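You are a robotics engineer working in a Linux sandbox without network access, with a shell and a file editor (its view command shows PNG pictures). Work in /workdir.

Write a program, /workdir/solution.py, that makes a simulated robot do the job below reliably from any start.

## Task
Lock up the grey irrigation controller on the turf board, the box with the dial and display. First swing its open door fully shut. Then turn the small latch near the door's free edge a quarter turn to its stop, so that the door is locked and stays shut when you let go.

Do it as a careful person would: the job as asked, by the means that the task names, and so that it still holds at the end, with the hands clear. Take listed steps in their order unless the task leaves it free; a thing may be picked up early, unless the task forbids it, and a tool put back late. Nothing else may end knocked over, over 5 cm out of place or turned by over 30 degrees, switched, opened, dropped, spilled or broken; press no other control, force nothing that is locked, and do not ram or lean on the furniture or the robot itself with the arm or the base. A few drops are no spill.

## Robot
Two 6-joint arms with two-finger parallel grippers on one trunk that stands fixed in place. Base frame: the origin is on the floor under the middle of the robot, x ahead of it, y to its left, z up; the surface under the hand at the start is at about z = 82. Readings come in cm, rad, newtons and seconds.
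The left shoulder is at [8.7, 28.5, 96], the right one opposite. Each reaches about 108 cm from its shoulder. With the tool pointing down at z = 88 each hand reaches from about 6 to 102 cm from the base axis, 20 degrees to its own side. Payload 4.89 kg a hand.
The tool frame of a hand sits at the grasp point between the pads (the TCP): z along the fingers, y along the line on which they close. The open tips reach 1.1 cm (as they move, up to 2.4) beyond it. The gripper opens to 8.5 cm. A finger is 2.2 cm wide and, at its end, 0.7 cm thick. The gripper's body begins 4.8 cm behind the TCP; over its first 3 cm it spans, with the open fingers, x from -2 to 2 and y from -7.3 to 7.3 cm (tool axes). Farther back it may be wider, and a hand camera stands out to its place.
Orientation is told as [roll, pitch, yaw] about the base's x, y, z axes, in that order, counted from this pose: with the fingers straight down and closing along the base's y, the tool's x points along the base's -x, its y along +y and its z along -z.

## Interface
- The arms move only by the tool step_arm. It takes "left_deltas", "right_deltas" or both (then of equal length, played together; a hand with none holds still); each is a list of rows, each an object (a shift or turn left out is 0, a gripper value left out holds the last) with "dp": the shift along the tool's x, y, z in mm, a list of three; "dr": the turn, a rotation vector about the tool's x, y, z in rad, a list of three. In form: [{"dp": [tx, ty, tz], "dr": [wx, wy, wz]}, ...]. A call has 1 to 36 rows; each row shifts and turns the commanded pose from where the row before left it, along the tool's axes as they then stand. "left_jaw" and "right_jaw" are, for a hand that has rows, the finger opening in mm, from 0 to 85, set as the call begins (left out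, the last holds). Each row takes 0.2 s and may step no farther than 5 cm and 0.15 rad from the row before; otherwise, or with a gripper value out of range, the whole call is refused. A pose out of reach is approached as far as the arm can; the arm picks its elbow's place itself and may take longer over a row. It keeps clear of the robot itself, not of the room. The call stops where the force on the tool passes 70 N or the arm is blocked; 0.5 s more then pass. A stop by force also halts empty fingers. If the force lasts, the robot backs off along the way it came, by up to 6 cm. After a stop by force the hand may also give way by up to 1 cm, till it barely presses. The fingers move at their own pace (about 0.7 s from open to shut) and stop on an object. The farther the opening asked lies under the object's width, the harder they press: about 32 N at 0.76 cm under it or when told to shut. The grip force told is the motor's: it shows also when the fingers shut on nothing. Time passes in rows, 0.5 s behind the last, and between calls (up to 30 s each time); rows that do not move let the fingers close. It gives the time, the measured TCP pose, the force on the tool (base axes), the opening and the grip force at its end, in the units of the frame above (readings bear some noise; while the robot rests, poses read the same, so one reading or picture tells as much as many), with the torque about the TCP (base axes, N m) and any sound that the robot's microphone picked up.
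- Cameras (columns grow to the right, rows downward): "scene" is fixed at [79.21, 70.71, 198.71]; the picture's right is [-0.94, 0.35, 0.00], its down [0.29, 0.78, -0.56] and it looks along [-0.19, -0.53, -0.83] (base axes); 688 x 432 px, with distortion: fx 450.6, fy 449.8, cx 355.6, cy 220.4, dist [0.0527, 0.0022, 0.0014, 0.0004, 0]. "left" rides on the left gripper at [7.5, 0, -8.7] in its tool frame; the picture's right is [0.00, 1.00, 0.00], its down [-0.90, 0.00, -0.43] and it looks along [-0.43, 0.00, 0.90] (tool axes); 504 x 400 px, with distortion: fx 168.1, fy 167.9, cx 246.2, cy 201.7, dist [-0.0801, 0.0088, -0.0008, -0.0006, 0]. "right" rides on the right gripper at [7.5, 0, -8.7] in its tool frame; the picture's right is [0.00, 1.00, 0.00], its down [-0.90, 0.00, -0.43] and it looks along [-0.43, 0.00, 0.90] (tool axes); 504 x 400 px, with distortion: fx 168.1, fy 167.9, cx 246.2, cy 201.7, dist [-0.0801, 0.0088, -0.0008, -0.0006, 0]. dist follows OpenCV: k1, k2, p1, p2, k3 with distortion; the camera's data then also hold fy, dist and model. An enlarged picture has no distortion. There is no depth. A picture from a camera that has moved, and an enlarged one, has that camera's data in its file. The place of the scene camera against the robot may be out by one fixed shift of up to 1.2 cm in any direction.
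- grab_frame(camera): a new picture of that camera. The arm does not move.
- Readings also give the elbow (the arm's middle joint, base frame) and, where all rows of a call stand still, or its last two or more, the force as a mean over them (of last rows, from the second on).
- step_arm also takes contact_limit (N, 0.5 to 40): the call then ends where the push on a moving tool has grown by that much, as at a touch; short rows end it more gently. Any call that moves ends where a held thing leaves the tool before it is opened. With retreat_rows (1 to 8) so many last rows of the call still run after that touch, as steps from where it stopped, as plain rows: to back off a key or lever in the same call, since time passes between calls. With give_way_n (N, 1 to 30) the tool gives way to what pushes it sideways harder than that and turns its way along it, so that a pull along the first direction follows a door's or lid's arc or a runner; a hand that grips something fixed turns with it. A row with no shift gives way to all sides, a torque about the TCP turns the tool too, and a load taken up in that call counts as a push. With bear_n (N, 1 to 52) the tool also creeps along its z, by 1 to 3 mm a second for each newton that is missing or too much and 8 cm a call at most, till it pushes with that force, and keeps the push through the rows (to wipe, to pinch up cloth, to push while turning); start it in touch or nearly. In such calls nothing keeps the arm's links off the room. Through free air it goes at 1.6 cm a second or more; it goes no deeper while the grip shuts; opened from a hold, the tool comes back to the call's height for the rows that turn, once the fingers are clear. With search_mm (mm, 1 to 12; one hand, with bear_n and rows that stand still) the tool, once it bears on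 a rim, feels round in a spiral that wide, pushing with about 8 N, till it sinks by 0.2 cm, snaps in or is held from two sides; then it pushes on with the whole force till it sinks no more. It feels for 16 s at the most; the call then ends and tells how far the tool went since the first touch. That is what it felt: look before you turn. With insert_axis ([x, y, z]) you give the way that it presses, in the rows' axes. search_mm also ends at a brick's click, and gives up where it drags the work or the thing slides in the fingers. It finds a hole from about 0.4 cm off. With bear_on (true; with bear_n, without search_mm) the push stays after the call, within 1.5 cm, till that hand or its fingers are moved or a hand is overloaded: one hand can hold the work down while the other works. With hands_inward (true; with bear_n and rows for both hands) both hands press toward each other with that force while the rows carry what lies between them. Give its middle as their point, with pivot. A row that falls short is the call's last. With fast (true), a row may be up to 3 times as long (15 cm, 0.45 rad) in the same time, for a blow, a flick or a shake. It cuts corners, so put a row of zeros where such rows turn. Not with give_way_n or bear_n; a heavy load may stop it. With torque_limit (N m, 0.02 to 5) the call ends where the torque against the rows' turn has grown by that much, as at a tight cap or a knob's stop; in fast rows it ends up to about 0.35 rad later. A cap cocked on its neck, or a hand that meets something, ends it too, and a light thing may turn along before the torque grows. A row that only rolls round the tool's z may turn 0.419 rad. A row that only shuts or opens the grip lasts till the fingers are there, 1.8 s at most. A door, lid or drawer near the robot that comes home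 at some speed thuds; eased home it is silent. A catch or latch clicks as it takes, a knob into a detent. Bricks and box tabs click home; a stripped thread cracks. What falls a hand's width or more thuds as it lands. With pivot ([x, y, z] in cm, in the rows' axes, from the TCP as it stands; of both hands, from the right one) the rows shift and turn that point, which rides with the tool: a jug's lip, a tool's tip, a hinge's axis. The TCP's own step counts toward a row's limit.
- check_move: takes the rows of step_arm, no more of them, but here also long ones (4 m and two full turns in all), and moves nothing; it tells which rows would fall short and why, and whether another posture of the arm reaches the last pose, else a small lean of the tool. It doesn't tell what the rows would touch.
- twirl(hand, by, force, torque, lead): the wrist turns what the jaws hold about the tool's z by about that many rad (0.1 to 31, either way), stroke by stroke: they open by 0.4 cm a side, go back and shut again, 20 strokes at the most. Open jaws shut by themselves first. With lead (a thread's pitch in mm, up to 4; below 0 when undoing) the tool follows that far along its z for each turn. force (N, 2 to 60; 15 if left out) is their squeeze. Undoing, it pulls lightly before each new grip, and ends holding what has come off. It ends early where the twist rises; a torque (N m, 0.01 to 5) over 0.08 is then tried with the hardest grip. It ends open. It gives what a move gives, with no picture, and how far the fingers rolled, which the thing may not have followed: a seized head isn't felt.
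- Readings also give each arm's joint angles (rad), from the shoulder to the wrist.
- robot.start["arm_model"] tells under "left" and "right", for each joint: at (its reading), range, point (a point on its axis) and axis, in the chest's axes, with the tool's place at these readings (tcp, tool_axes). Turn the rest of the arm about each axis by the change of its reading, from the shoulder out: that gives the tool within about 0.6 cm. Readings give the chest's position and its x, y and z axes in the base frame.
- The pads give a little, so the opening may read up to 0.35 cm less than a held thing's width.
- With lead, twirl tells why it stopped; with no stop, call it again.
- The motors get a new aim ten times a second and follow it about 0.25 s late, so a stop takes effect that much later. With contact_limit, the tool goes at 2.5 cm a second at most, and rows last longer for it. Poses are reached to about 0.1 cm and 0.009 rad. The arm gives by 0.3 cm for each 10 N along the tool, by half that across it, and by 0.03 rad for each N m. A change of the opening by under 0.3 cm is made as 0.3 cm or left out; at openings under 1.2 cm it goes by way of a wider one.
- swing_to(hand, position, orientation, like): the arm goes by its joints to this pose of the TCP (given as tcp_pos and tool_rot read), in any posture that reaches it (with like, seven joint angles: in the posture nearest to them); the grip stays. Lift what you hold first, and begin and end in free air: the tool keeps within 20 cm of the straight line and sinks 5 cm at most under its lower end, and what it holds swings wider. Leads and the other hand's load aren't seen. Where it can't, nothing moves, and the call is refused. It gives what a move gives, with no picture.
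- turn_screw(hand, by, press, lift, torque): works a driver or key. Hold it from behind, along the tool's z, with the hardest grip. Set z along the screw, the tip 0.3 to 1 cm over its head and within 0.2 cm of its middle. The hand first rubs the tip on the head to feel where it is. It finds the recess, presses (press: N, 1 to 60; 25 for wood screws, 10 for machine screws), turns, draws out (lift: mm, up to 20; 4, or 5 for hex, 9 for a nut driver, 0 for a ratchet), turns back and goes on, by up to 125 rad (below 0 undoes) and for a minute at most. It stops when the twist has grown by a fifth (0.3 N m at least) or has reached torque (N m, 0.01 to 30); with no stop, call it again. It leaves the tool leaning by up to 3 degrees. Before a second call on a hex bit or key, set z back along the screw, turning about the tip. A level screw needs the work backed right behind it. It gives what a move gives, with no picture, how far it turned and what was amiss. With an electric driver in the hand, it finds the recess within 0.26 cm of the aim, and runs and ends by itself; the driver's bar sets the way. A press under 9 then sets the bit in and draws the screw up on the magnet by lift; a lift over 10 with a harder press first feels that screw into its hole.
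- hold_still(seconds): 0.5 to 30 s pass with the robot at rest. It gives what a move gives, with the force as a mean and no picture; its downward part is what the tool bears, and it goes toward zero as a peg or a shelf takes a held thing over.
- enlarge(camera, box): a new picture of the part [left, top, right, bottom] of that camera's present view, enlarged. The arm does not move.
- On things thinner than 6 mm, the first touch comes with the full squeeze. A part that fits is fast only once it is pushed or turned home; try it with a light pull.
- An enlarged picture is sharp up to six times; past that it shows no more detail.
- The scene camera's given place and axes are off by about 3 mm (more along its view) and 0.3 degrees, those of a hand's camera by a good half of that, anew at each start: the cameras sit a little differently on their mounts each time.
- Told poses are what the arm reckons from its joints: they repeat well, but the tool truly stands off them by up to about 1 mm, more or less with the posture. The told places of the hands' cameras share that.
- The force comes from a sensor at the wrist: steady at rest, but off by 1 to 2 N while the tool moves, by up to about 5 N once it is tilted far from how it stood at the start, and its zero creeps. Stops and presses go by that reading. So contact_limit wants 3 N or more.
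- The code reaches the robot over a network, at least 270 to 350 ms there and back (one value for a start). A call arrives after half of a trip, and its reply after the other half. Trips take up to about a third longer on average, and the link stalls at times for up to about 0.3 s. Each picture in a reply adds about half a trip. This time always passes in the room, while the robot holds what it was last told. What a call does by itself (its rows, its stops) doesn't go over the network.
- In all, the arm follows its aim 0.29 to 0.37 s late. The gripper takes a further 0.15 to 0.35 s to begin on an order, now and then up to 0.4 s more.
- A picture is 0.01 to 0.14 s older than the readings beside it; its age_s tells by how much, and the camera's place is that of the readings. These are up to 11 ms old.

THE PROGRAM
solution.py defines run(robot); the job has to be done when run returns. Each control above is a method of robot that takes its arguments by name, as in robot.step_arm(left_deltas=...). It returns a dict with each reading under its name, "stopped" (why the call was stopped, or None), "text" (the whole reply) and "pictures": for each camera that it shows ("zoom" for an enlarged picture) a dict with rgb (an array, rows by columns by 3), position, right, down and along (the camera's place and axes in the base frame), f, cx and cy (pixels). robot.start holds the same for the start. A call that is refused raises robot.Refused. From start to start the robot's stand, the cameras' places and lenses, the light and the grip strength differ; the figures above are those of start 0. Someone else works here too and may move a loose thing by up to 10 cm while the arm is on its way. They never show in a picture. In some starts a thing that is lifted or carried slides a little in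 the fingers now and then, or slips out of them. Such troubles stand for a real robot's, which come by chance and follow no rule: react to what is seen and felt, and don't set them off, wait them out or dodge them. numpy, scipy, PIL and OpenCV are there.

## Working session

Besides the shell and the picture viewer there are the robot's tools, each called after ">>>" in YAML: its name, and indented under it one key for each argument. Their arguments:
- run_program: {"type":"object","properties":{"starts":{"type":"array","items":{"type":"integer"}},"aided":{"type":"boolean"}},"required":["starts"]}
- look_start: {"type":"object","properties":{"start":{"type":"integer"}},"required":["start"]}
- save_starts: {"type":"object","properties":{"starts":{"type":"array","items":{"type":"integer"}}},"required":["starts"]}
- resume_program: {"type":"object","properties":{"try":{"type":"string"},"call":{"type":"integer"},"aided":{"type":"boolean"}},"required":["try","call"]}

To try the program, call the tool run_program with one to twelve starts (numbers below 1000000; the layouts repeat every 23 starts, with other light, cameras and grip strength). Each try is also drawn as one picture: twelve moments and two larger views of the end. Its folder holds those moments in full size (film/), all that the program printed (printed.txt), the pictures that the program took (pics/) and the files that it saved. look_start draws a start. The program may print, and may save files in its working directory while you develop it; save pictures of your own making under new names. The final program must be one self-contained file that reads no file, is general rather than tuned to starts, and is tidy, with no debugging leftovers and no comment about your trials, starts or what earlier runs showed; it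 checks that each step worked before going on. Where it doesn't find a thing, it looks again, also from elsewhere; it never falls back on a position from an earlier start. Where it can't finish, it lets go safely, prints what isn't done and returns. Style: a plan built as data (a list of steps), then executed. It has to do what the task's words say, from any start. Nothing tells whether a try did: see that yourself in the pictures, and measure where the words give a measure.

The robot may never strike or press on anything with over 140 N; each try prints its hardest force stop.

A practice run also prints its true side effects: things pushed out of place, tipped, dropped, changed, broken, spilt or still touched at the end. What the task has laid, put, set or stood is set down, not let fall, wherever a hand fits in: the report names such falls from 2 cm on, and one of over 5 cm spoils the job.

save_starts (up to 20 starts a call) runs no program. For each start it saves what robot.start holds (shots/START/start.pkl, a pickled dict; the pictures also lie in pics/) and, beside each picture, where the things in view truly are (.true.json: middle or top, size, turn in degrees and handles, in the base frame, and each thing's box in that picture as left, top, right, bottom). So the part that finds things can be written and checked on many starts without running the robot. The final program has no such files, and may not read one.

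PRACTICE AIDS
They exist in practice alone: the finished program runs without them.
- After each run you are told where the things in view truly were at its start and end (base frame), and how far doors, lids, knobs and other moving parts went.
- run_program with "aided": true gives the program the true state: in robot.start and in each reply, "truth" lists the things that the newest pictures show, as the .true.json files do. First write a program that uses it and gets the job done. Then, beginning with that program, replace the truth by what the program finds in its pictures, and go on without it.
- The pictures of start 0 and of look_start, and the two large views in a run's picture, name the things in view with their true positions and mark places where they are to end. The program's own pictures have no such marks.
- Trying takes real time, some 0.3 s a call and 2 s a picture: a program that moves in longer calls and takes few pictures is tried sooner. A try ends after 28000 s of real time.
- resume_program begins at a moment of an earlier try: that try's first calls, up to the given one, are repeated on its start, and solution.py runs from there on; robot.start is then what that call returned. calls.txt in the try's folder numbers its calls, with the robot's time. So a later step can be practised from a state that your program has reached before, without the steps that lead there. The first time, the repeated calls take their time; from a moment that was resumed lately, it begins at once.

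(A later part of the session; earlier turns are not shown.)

View /workdir/pics/m0.png

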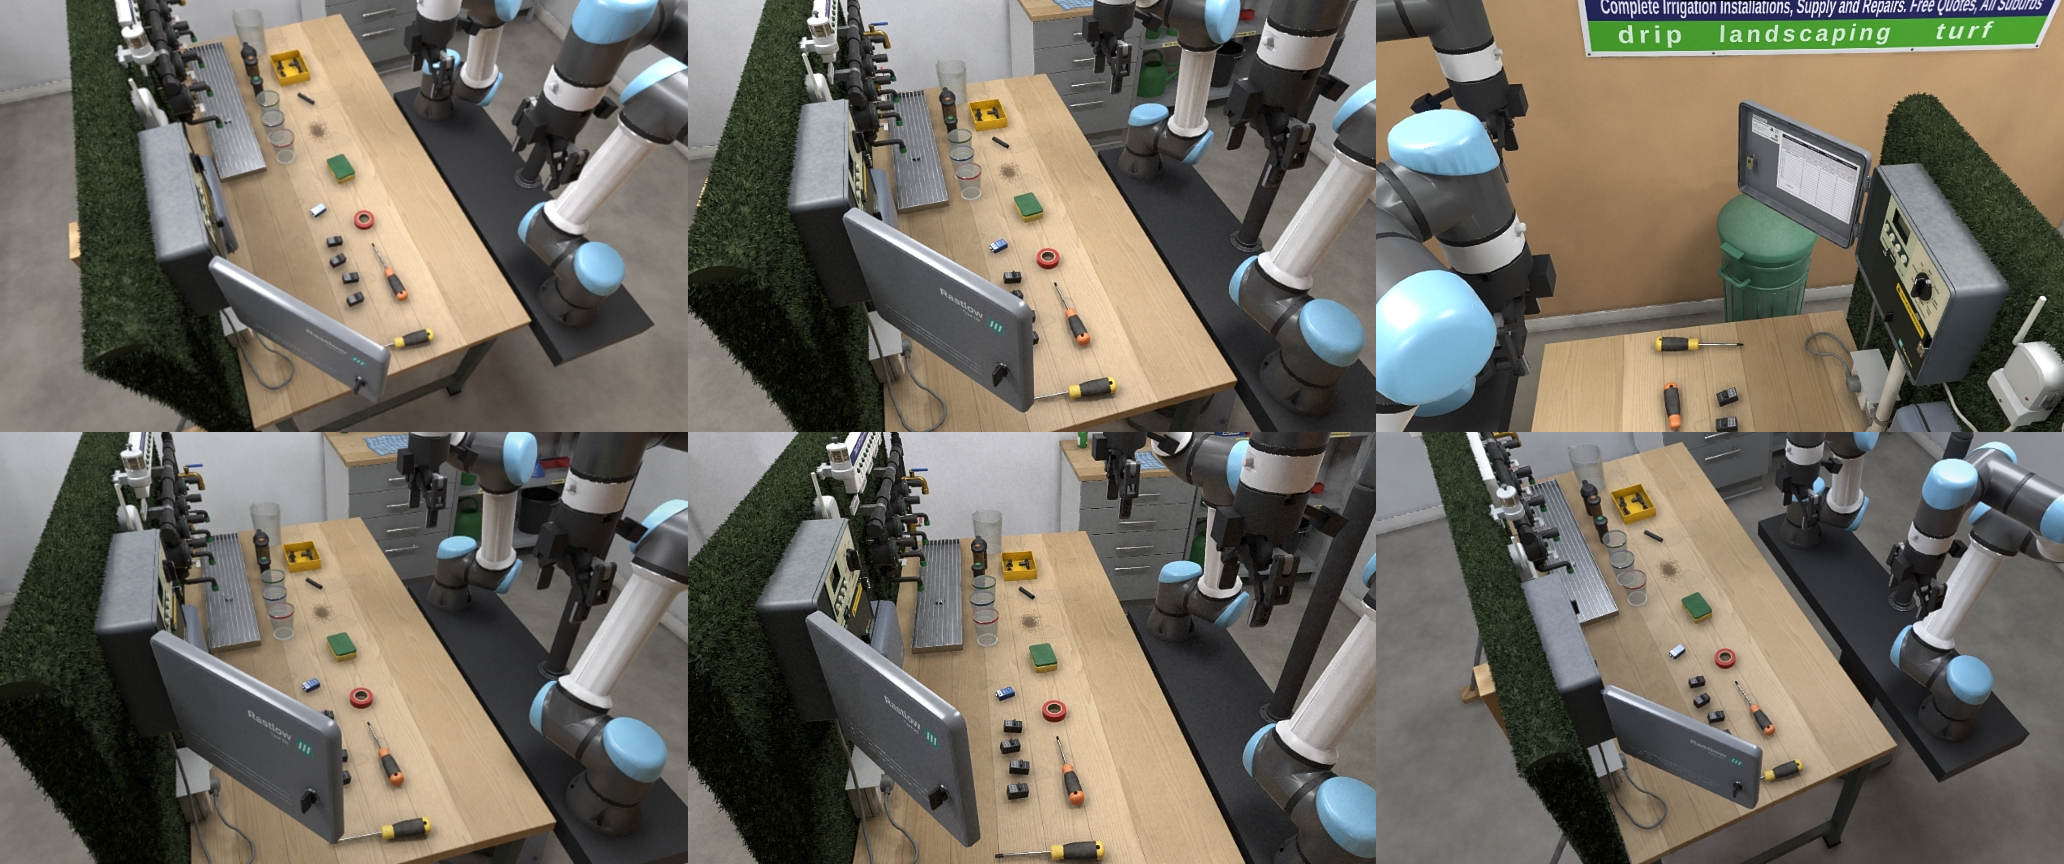

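View /workdir/pics/m3.png

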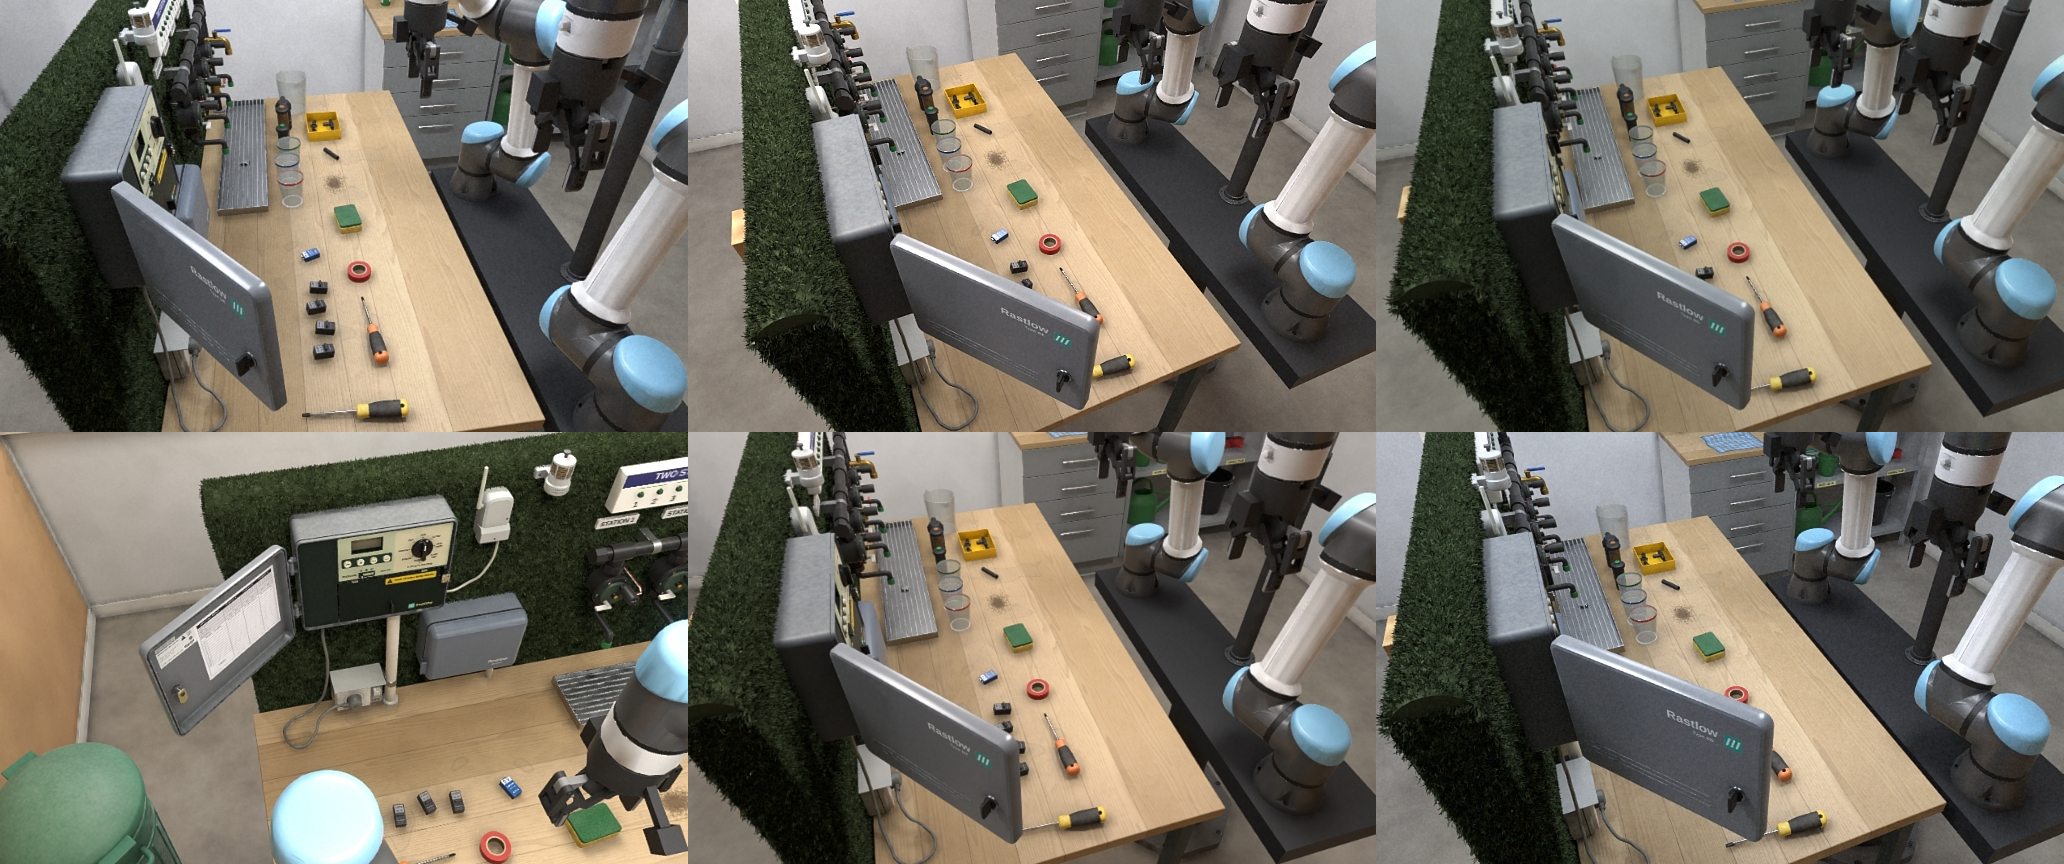

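```bash
cd /workdir; ls
```

```text
pics
shots
start0
tabulate.py
```

```bash
cd /workdir; cat > kin.py <<'E'
import pickle,numpy as np
from scipy.spatial.transform import Rotation as Ro
from scipy.optimize import least_squares
D=np.diag([-1.,1,-1])
def rot(rpy): return Ro.from_euler('xyz',rpy).as_matrix()@D
def aim(yaw,dip,roll=0):
    return Ro.from_euler('z',yaw,degrees=True).as_matrix()@Ro.from_euler('y',dip-90,degrees=True).as_matrix()@D@Ro.from_euler('z',roll,degrees=True).as_matrix()
class Arm:
    def __init__(s,st,h):
        m=st['arm_model'][h]; s.m={k:np.array(v) for k,v in m.items()}; s.o=np.array(st['chest position']); s.q0=s.m['at'].copy()
    def fk(s,q,full=False):
        R=np.eye(3);t=np.zeros(3);P=[]
        for i in range(7):
            p=s.m['point'][i];P.append(R@p+t+s.o)
            r=Ro.from_rotvec(s.m['axis'][i]*(q[i]-s.q0[i])).as_matrix()
            t=R@(p-r@p)+t;R=R@r
        tcp=R@s.m['tcp']+t+s.o;T=R@s.m['tool_axes'].T
        return (tcp,T,np.array(P)) if full else (tcp,T)
    def ik(s,p,R,q):
        idx=[0,1,3,4,5,6]
        def f(x):
            qq=q.copy();qq[idx]=x;a,b=s.fk(qq);return np.r_[a-p,20*Ro.from_matrix(b@R.T).as_rotvec()]
        r=least_squares(f,np.clip(q[idx],s.m['range'][idx,0]+1e-6,s.m['range'][idx,1]-1e-6),bounds=(s.m['range'][idx,0],s.m['range'][idx,1]))
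        qq=q.copy();qq[idx]=r.x;return qq,np.linalg.norm(r.fun)
    def go(s,p,R,q,n=8):
        a,b=s.fk(q);rv=Ro.from_matrix(R@b.T).as_rotvec();w=0
        for k in range(1,n+1):
            q,e=s.ik(a+(np.array(p)-a)*k/n,Ro.from_rotvec(rv*k/n).as_matrix()@b,q);w=max(w,e)
        return q,w
if __name__=='__main__':
    np.set_printoptions(precision=2,suppress=True,linewidth=200)
    st=pickle.load(open('shots/0/start.pkl','rb'))
    L=Arm(st,'left');Rr=Arm(st,'right')
    for A,p,R in [(L,(50,36,136),aim(0,0)),(L,(55,60,136),aim(-30,10)),(L,(66,68,136),aim(-60,30)),(Rr,(55,0,136),aim(15,0)),(Rr,(84,3.7,125.8),aim(0,0)),(Rr,(89,3.7,125.8),aim(0,0,-90)),(L,(84,-1.3,125.8),aim(0,0)),(L,(89,3.7,125.8),aim(0,0,-90))]:
        q,e=A.go(p,R,A.q0.copy());print(p,q,round(e,3),A.fk(q,True)[2][3:].ravel())
    for H in [(87.6,26),(92.6,31)]:
        q=L.q0.copy()
        for a in range(150,-1,-15):
            u=np.array([-np.sin(np.radians(a)),-np.cos(np.radians(a))]);n=np.array([u[1],-u[0]])
            p=np.r_[H+27*u+3.5*n,134]
            q,e=L.go(p,aim(np.interp(a,[0,150],[0,-65]),np.interp(a,[0,150],[0,35])),q);print(a,p,q,round(e,3),L.fk(q,True)[2][3:].ravel())
E
python kin.py
cat > solution.py <<'E'
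import numpy as np
from scipy.spatial.transform import Rotation as Ro
D=np.diag([-1.,1,-1])
def rot(rpy): return Ro.from_euler('xyz',rpy).as_matrix()@D
def aim(yaw,dip,roll=0):
    return Ro.from_euler('z',yaw,degrees=True).as_matrix()@Ro.from_euler('y',dip-90,degrees=True).as_matrix()@D@Ro.from_euler('z',roll,degrees=True).as_matrix()
def run(robot):
    S=[robot.start]
    def go(h,p,R,**k):
        a=np.array(S[0][h+'_tcp_pos']);b=rot(S[0][h+'_tool_rot'])
        rv=Ro.from_matrix(b.T@R).as_rotvec();d=np.array(p)-a
        n=int(max(np.linalg.norm(d)/3,np.linalg.norm(rv)/0.12))+1
        rows=[]
        for i in range(n):
            rows.append({'dp':(b.T@d*10/n).tolist(),'dr':(rv/n).tolist()});b=b@Ro.from_rotvec(rv/n).as_matrix()
        S[0]=robot.step_arm(**{h+'_deltas':rows},**k);print(S[0]['text'],list(S[0].keys()),list(S[0]['pictures']))
    def zoom(c,P,w):
        r=robot.grab_frame(camera=c);p=r['pictures'][c];d=np.array(P)-p['position']
        u=p['cx']+p['f']*(d@p['right'])/(d@p['along']);v=p['cy']+p['f']*(d@p['down'])/(d@p['along'])
        H,W=p['rgb'].shape[:2];h=w*H/W
        r=robot.enlarge(camera=c,box=[int(max(u-w/2,0)),int(max(v-h/2,0)),int(min(u+w/2,W)),int(min(v+h/2,H))]);print(u,v,r['text'],{k:(v if k!='rgb' else v.shape) for k,v in r['pictures']['zoom'].items()})
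    zoom('scene',(72.8,49.2,125.8),100)
    go('right',(55,0,136),aim(15,0))
    zoom('right',(85,20,128),250)
    zoom('right',(87,11,128),150)
    go('left',(52,36,136),aim(0,0))
    zoom('left',(85,27,128),300)
    go('left',(66,68,140),aim(-60,30))
    zoom('left',(72.8,49.2,125.8),100)
    go('left',(55,60,136),aim(-30,10),left_jaw=0)
    zoom('scene',(55,60,136),250)
    zoom('right',(55,60,136),100)
E
```

```text
(50, 36, 136) [-0.41 -0.57  0.    2.29  3.29  1.16 -0.  ] 0.0 [-14.83  32.15 131.72  20.72  47.65 126.    25.8   36.01 126.    35.8   36.   136.  ]
(55, 60, 136) [-1.14 -0.2   0.    1.58  0.89  0.2  -2.08] 0.0 [  3.17  34.15 137.67  19.16  69.2  144.96  30.71  63.92 144.96  42.89  66.99 138.46]
(66, 68, 136) [-0.93  0.65  0.    0.26  0.31  0.65 -2.28] 0.0 [ 21.9   62.22 129.8   40.41  87.12 153.75  50.6   79.54 153.76  59.85  78.65 143.1 ]
(55, 0, 136) [0.64 0.11 0.   1.78 3.46 1.95 0.  ] 0.0 [  9.31 -38.67 138.23  39.2  -16.46 126.    31.62  -6.26 125.99  41.27  -3.68 136.  ]
(84, 3.7, 125.8) [0.51 0.82 0.   0.98 3.37 2.08 0.  ] 0.0 [ 32.81 -26.09 124.86  66.03  -7.36 115.8   59.79   3.7  115.79  69.79   3.7  125.8 ]
(89, 3.7, 125.8) [ 0.48  0.94  0.    0.76  3.27  2.05 -1.57] 0.0 [ 36.18 -25.51 120.93  70.66  -7.57 115.8   64.79   3.7  115.79  74.79   3.7  125.8 ]
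(84, -1.3, 125.8) [ 0.48  0.78  0.    1.06  3.41  2.05 -0.  ] 0.0 [ 32.18  27.49 126.15  65.69   9.96 115.8   59.8   -1.29 115.8   69.8   -1.3  125.8 ]
(89, 3.7, 125.8) [0.38 0.81 0.   1.   3.38 1.96 1.57] 0.0 [ 34.3   29.76 125.23  69.57  15.47 115.8   64.8    3.7  115.8   74.8    3.7  125.8 ]
150 [ 77.13  51.13 134.  ] [-0.61  0.56  0.    0.52  0.85  0.63 -1.86] 0.0 [ 25.01  54.29 131.94  53.54  74.02 150.21  60.76  63.57 150.21  72.22  61.68 142.14]
135 [ 70.98  47.57 134.  ] [-0.63  0.23  0.    1.06  1.16  0.56 -1.73] 0.0 [ 14.29  47.22 137.34  44.7   69.54 147.99  52.22  59.3  147.99  64.66  57.89 141.42]
120 [ 65.97  42.53 134.  ] [-0.63 -0.01  0.    1.42  1.48  0.49 -1.49] 0.0 [  5.94  41.09 138.48  37.29  63.81 144.68  44.74  53.52 144.68  58.25  52.41 140.66]
105 [ 62.43  36.37 134.  ] [-0.56 -0.19  0.    1.71  1.95  0.47 -1.09] 0.0 [ -0.54  37.03 137.69  32.54  57.96 139.84  39.32  47.23 139.83  53.37  45.59 139.89]
90 [ 60.6  29.5 134. ] [-0.42 -0.26  0.    1.88  2.49  0.59 -0.61] 0.0 [ -3.78  36.9  137.04  32.02  52.74 135.02  37.16  41.12 135.02  50.3   37.85 139.09]
75 [ 60.61  22.39 134.  ] [-0.18 -0.23  0.    1.93  2.87  0.86 -0.27] 0.0 [ -3.23  39.59 137.41  34.98  46.58 132.09  37.26  34.09 132.09  49.19  29.67 138.27]
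60 [ 62.47  15.53 134.  ] [ 0.08 -0.1   0.    1.88  3.09  1.21 -0.1 ] 0.0 [  1.5   41.63 138.25  39.75  38.69 130.2   38.78  26.03 130.19  50.08  21.57 137.43]
45 [ 66.03   9.38 134.  ] [ 0.28  0.07  0.    1.75  3.21  1.51 -0.01] 0.0 [  8.82  40.45 138.37  45.33  30.05 128.58  41.85  17.83 128.58  52.87  14.05 136.59]
30 [ 71.07   4.37 134.  ] [0.4  0.28 0.   1.54 3.27 1.74 0.02] 0.0 [ 16.53  36.76 136.83  51.48  21.96 127.03  46.53  10.26 127.03  57.34   7.54 135.73]
15 [ 77.23   0.83 134.  ] [0.46 0.5  0.   1.27 3.28 1.92 0.02] 0.0 [ 23.89  32.31 133.3   58.3   15.23 125.5   52.65   3.85 125.5   63.15   2.43 134.86]
0 [ 84.1  -1.  134. ] [ 0.48  0.74  0.    0.92  3.23  2.05 -0.  ] 0.0 [ 31.05  28.23 127.43  65.74  10.29 124.    59.9   -0.99 124.    69.9   -1.   134.  ]
150 [ 82.13  56.13 134.  ] [-0.63  0.85  0.    0.03  0.7   0.61 -1.83] 1.286 [ 32.19  60.12 124.1   56.7   77.9  148.99  64.16  67.61 149.    76.09  66.13 141.55]
135 [ 75.98  52.57 134.  ] [-0.65  0.43  0.    0.79  1.06  0.56 -1.76] 0.0 [ 20.38  52.05 134.68  49.66  74.31 148.25  57.35  64.19 148.25  69.66  62.89 141.42]
120 [ 70.97  47.53 134.  ] [-0.65  0.15  0.    1.24  1.42  0.49 -1.54] 0.0 [ 11.42  45.22 138.01  42.18  68.48 145.06  49.84  58.35 145.06  63.25  57.41 140.66]
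105 [ 67.43  41.37 134.  ] [-0.6  -0.05  0.    1.57  1.89  0.46 -1.16] 0.0 [  4.78  40.32 138.44  37.15  62.35 140.39  44.29  51.84 140.39  58.37  50.59 139.89]
90 [ 65.6  34.5 134. ] [-0.48 -0.13  0.    1.77  2.44  0.54 -0.69] 0.0 [  1.34  38.78 138.11  36.05  56.81 135.46  41.9   45.53 135.46  55.3   42.85 139.09]
75 [ 65.61  27.39 134.  ] [-0.29 -0.12  0.    1.84  2.85  0.77 -0.33] 0.0 [  1.24  39.87 138.17  38.43  50.77 132.26  42.01  38.58 132.26  54.19  34.67 138.27]
60 [ 67.47  20.53 134.  ] [-0.06 -0.03  0.    1.81  3.07  1.08 -0.13] 0.0 [  4.64  41.21 138.46  42.91  43.36 130.24  43.62  30.68 130.24  55.08  26.57 137.43]
45 [ 71.03  14.38 134.  ] [ 0.14  0.12  0.    1.7   3.2   1.38 -0.04] 0.0 [ 10.94  40.56 138.17  48.57  35.17 128.59  46.77  22.59 128.58  57.87  19.05 136.59]
30 [ 76.07   9.37 134.  ] [0.28 0.31 0.   1.5  3.26 1.62 0.01] 0.0 [ 18.36  37.74 136.42  54.97  27.33 127.03  51.49  15.11 127.02  62.34  12.54 135.73]
15 [ 82.23   5.83 134.  ] [0.35 0.53 0.   1.23 3.26 1.81 0.01] 0.0 [ 25.83  33.97 132.7   62.01  20.71 125.5   57.64   8.78 125.5   68.15   7.43 134.86]
0 [ 89.1   4.  134. ] [ 0.38  0.77  0.    0.86  3.2   1.95 -0.  ] 0.0 [ 33.28  30.32 126.4   69.61  15.8  124.    64.9    4.01 124.    74.9    4.   134.  ]
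```

```bash
cd /workdir; sed -i "s/go('left',(66,68,140),aim(-60,30))/go('left',(52,45,136),aim(-20,35));go('left',(66,64,135),aim(-62,32))/; s/go('left',(55,60,136),aim(-30,10),left_jaw=0)/go('left',(55,60,136),aim(-30,30),left_jaw=0)/" solution.py
```

```text
(no output)
```

>>> run_program:
  starts: [1]
  aided: true

```text
start 1: the program crashed; ended at 23 s after 19 calls; force stops 0; side effects: none; picture: runs/003_start1/film.png
truly, at the start (base frame, cm): controller door middle [79.1, 38.6, 127.7], turned to 140.3 degrees (shut 0.0, open 165.0); door latch middle [71.8, 48.4, 125.8], turned to 0.0 degrees (shut 90.0, open 0.0)
truly, at the end (base frame, cm): controller door middle [79.1, 38.6, 127.7], turned to 140.3 degrees (shut 0.0, open 165.0); door latch middle [71.8, 48.4, 125.8], turned to 0.0 degrees (shut 90.0, open 0.0); controller dial middle [87.4, 2.0, 133.4], turned to 0.0 degrees (shut 0.0, open 315.0); controller start button middle [87.8, 8.6, 132.4], slid to -0.0 (shut 0.0, open 0.2); next button middle [87.8, 11.0, 132.4], slid to -0.0 (shut 0.0, open 0.2); plus button middle [87.8, 13.5, 132.4], slid to -0.0 (shut 0.0, open 0.2); terminal cover middle [87.4, 7.0, 122.4], turned -90.0 degrees; minus button middle [87.8, 15.9, 132.4], slid to -0.0 (shut 0.0, open 0.2); receiver antenna middle [93.4, -10.5, 139.9], turned to 0.0 degrees (shut 0.0, open 90.0); sensor cord middle [93.1, -11.3, 119.7]; rain sensor test pin middle [91.4, -24.0, 146.5], slid to -0.0 (shut 0.0, open 0.4)
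truly, parts that move: controller door turns from 0 (shut) to 165 (open) degrees: 140.3 at the start, 140.3 to 140.3 on the way, 140.3 at the end; door latch turns from 90 (shut) to 0 (open) degrees: 0 at the start, 0 to 0 on the way, 0 at the end; controller dial turns from 0 (shut) to 315 (open) degrees: 0 at the start, 0 to 0 on the way, 0 at the end; controller start button slides from 0 (shut) to 2 (open) mm: -0 at the start, -0 to -0 on the way, -0 at the end; next button slides from 0 (shut) to 2 (open) mm: -0 at the start, -0 to -0 on the way, -0 at the end; plus button slides from 0 (shut) to 2 (open) mm: -0 at the start, -0 to -0 on the way, -0 at the end; minus button slides from 0 (shut) to 2 (open) mm: -0 at the start, -0 to -0 on the way, -0 at the end; receiver antenna turns from 0 (shut) to 90 (open) degrees: 0 at the start, 0 to 0 on the way, 0 at the end
  0.9931]), 'along': array([ 0.4699, -0.8749, -0.1176]), 'f': 824.7, 'cx': 283.2, 'cy': 329.3, 'age_s': 0.042, 'rgb': (396, 504, 3)}
t: 20.6
left_tcp_pos: [55.04, 60.12, 135.93]
left_tool_rot: [-0.009, -1.053, -0.513]
left_ft_force: [1.5, -0.9, 0.9]
left_moment: [0.16, 0.15, 0.02]
left_finger_gap: 0.0
left_grasp_force: 27.2
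left_joint angles: [-1.072, -0.187, 0.0, 1.484, 1.251, 0.518, -1.616]
left_elbow: [2.91, 34.8, 137.81]
right_tcp_pos: [55.01, 0.02, 135.98]
right_tool_rot: [-2.08, -1.569, 2.341]
right_ft_force: [-1.9, -1.7, -0.4]
right_moment: [0.0, -0.04, 0.11]
right_finger_gap: 8.51
right_grasp_force: 0.0
right_joint angles: [0.641, 0.11, 0.0, 1.778, 3.463, 1.951, -0.002]
right_elbow: [9.29, -38.6, 138.19]
left joints allow a turn about the tool's z of: [1.396, -4.538]
chest position: [0.01, 0.03, 96.02]
chest axes: [[1.0, 0.0001, -0.0001], [-0.0001, 1.0, -0.0003], [0.0001, 0.0003, 1.0]] ['stopped', 'text', 't', 'left_tcp_pos', 'left_tool_rot', 'left_ft_force', 'left_moment', 'left_finger_gap', 'left_grasp_force', 'left_joint angles', 'left_elbow', 'right_tcp_pos', 'right_tool_rot', 'right_ft_force', 'right_moment', 'right_finger_gap', 'right_grasp_force', 'right_joint angles', 'right_elbow', "left joints allow a turn about the tool's z of", 'chest position', 'chest axes', 'truth', 'pictures'] []
484.86730425573097 375.7086130490077 2.80 times; it has an f, cx and cy of its own {'position': array([ 75.81,  82.13, 183.92]), 'right': array([-0.9599,  0.2804,  0.    ]), 'down': array([ 0.1914,  0.6551, -0.7309]), 'along': array([-0.2049, -0.7016, -0.6825]), 'f': 1377.8, 'cx': -9.3, 'cy': -179.5, 'age_s': 0.035, 'rgb': (433, 688, 3)}
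Traceback (most recent call last):
  File "solution.py", line 32, in run
    zoom('right',(55,60,136),100)
    ~~~~^^^^^^^^^^^^^^^^^^^^^^^^^
  File "solution.py", line 21, in zoom
    r=robot.enlarge(camera=c,box=[int(max(u-w/2,0)),int(max(v-h/2,0)),int(min(u+w/2,W)),int(min(v+h/2,H))]);print(u,v,r['text'],{k:(v if k!='rgb' else v.shape) for k,v in r['pictures']['zoom'].items()})
Refused: 586 is not a number from 0 to 504
```

```bash
cd /workdir; ls -R runs/003_start1 | head -70; cat runs/003_start1/calls.txt | cut -c1-200; grep -E "force|moment|tcp_pos|tool_rot|times" runs/003_start1/printed.txt | grep -v chest | cut -c1-300
```

```text
runs/003_start1:
calls.txt
film
film.png
pics
printed.txt
solution.py

runs/003_start1/film:
00_0s.png
01_0s.png
02_0s.png
03_6s.png
04_6s.png
05_11s.png
06_11s.png
07_17s.png
08_17s.png
09_21s.png
10_21s.png
11_23s.png

runs/003_start1/pics:
000_left.json
000_left.png
000_right.json
000_right.png
000_scene.json
000_scene.png
001_scene.json
001_scene.png
002_zoom.json
002_zoom.png
004_right.json
004_right.png
005_zoom.json
005_zoom.png
007_right.json
007_right.png
008_zoom.json
008_zoom.png
011_left.json
011_left.png
012_zoom.json
012_zoom.png
016_left.json
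016_left.png
017_zoom.json
017_zoom.png
019_scene.json
019_scene.png
020_zoom.json
020_zoom.png
021_right.json
021_right.png
1 0.2 s grab_frame
2 0.7 s enlarge
3 4.7 s step_arm
4 5.0 s grab_frame
5 5.7 s enlarge
6 6.3 s grab_frame
7 6.8 s enlarge
8 10.8 s step_arm
9 11.2 s grab_frame
10 11.7 s enlarge
11 14.1 s step_arm
12 17.5 s step_arm
13 17.9 s grab_frame
14 18.5 s enlarge
15 20.6 s step_arm
16 21.0 s grab_frame
17 21.5 s enlarge
18 22.1 s grab_frame
306.2769351361141 378.464532239302 6.92 times; it has an f, cx and cy of its own {'position': array([ 75.81,  82.13, 183.92]), 'right': array([-0.9599,  0.2804,  0.    ]), 'down': array([ 0.1914,  0.6551, -0.7309]), 'along': array([-0.2049, -0.7016, -0.6825]), 'f': 3410.9, 'cx': 685.1, 'cy': -867.3,
left_tcp_pos: [31.97, 34.92, 141.52]
left_tool_rot: [0.0, 0.0, -0.002]
left_ft_force: [0.1, 0.0, -0.1]
left_moment: [-0.01, 0.01, -0.02]
left_grasp_force: 0.1
right_tcp_pos: [54.92, -0.07, 136.07]
right_tool_rot: [-2.253, -1.569, 2.514]
right_ft_force: [-2.1, -1.4, -0.9]
right_moment: [0.01, -0.12, 0.08]
right_grasp_force: 0.0
297.5426991192445 118.56899968563519 1.67 times; it has an f, cx and cy of its own {'position': array([ 46.6 ,  -2.3 , 128.54]), 'right': array([-0.2562,  0.9666, -0.0021]), 'down': array([-0.4181, -0.109 ,  0.9019]), 'along': array([0.8715, 0.2319, 0.4321]), 'f': 281.3, 'cx': 144.4, 'cy': 366.7, 'a
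257.2703282194507 118.54131186990828 3.01 times; it has an f, cx and cy of its own {'position': array([ 46.6 ,  -2.3 , 128.54]), 'right': array([-0.2562,  0.9666, -0.0021]), 'down': array([-0.4182, -0.109 ,  0.9018]), 'along': array([0.8715, 0.2319, 0.4321]), 'f': 505.5, 'cx': 215.0, 'cy': 466.8, 'a
left_tcp_pos: [52.08, 36.05, 135.96]
left_tool_rot: [0.558, -1.568, -0.555]
left_ft_force: [-0.2, -1.3, -0.3]
left_moment: [0.04, -0.09, 0.16]
left_grasp_force: 0.0
right_tcp_pos: [55.01, -0.05, 136.02]
right_tool_rot: [-2.363, -1.569, 2.623]
right_ft_force: [-1.0, -1.5, 0.0]
right_moment: [-0.02, -0.01, 0.11]
right_grasp_force: 0.0
205.17629396518805 119.56925344546961 1.39 times; it has an f, cx and cy of its own {'position': array([ 43.45,  36.05, 128.53]), 'right': array([-0.0013,  1.    ,  0.0019]), 'down': array([-0.428 , -0.0023,  0.9038]), 'along': array([9.038e-01, 4.000e-04, 4.280e-01]), 'f': 232.9, 'cx': 323.8, 'cy':
left_tcp_pos: [51.98, 45.06, 136.03]
left_tool_rot: [-0.003, -0.963, -0.351]
left_ft_force: [1.3, -0.6, 0.2]
left_moment: [0.1, 0.08, 0.0]
left_grasp_force: 0.0
right_tcp_pos: [55.0, -0.03, 136.03]
right_tool_rot: [-2.386, -1.569, 2.646]
right_ft_force: [-1.6, -1.9, -0.9]
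right_moment: [0.0, -0.12, 0.14]
right_grasp_force: 0.0
left_tcp_pos: [65.82, 63.93, 135.05]
left_tool_rot: [0.0, -1.009, -1.077]
left_ft_force: [1.9, -0.3, 1.4]
left_moment: [0.24, 0.2, -0.19]
left_grasp_force: 0.1
right_tcp_pos: [54.99, -0.02, 136.02]
right_tool_rot: [-2.353, -1.569, 2.613]
right_ft_force: [-1.3, -1.9, -1.3]
right_moment: [0.01, -0.19, 0.15]
right_grasp_force: 0.1
240.73610951941703 176.21842077674032 4.91 times; it has an f, cx and cy of its own {'position': array([ 60.55,  73.97, 133.39]), 'right': array([ 8.810e-01,  4.731e-01, -2.000e-04]), 'down': array([ 0.0558, -0.1035,  0.9931]), 'along': array([ 0.4699, -0.8749, -0.1176]), 'f': 824.7, 'cx': 283.2, 'c
left_tcp_pos: [55.04, 60.12, 135.93]
left_tool_rot: [-0.009, -1.053, -0.513]
left_ft_force: [1.5, -0.9, 0.9]
left_moment: [0.16, 0.15, 0.02]
left_grasp_force: 27.2
right_tcp_pos: [55.01, 0.02, 135.98]
right_tool_rot: [-2.08, -1.569, 2.341]
right_ft_force: [-1.9, -1.7, -0.4]
right_moment: [0.0, -0.04, 0.11]
right_grasp_force: 0.0
484.86730425573097 375.7086130490077 2.80 times; it has an f, cx and cy of its own {'position': array([ 75.81,  82.13, 183.92]), 'right': array([-0.9599,  0.2804,  0.    ]), 'down': array([ 0.1914,  0.6551, -0.7309]), 'along': array([-0.2049, -0.7016, -0.6825]), 'f': 1377.8, 'cx': -9.3, 'cy': -179.5
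```

View /workdir/runs/003_start1/film.png

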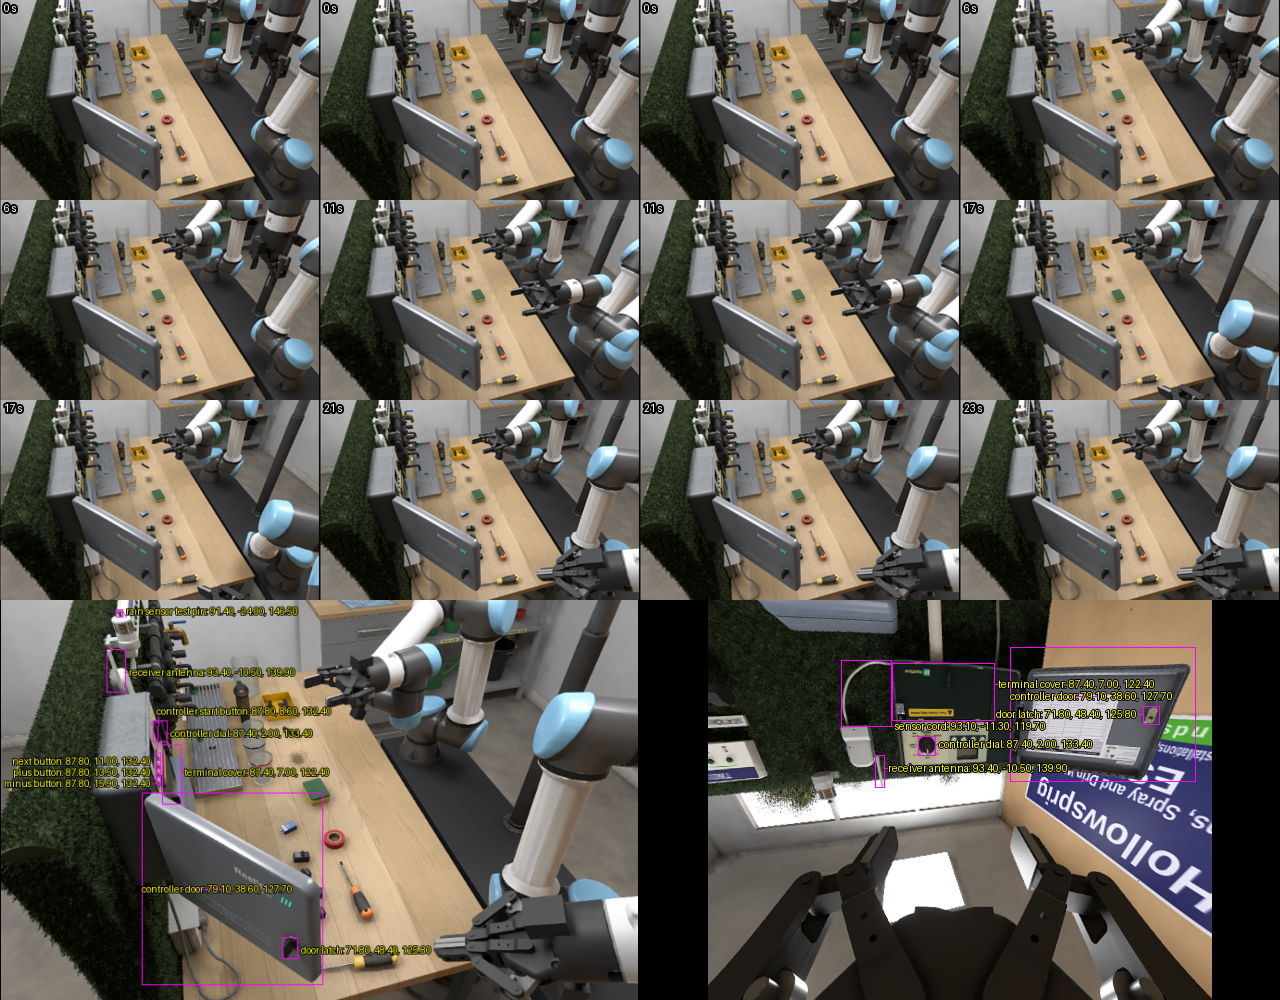

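```bash
cd /workdir; cat > mont.py <<'E'
import sys
from PIL import Image
# mont.py out cols scale files (suffix :r rotates by 180)
out,cols,sc=sys.argv[1],int(sys.argv[2]),float(sys.argv[3])
I=[]
for f in sys.argv[4:]:
    i=Image.open(f.split(':')[0]).convert('RGB')
    if f.endswith(':r'): i=i.rotate(180)
    I.append(i.resize((int(i.width*sc),int(i.height*sc)),Image.LANCZOS))
w=max(i.width for i in I);h=max(i.height for i in I)
W=Image.new('RGB',(w*cols,h*((len(I)+cols-1)//cols)))
for k,i in enumerate(I): W.paste(i,(w*(k%cols),h*(k//cols)))
W.save(out)
E
P=runs/003_start1/pics; python mont.py pics/a.png 2 1.8 $P/005_zoom.png:r $P/008_zoom.png:r $P/012_zoom.png:r $P/017_zoom.png:r;python mont.py pics/b.png 2 1.2 $P/002_zoom.png $P/020_zoom.png $P/011_left.png:r $P/016_left.png:r
```

```text
(no output)
```

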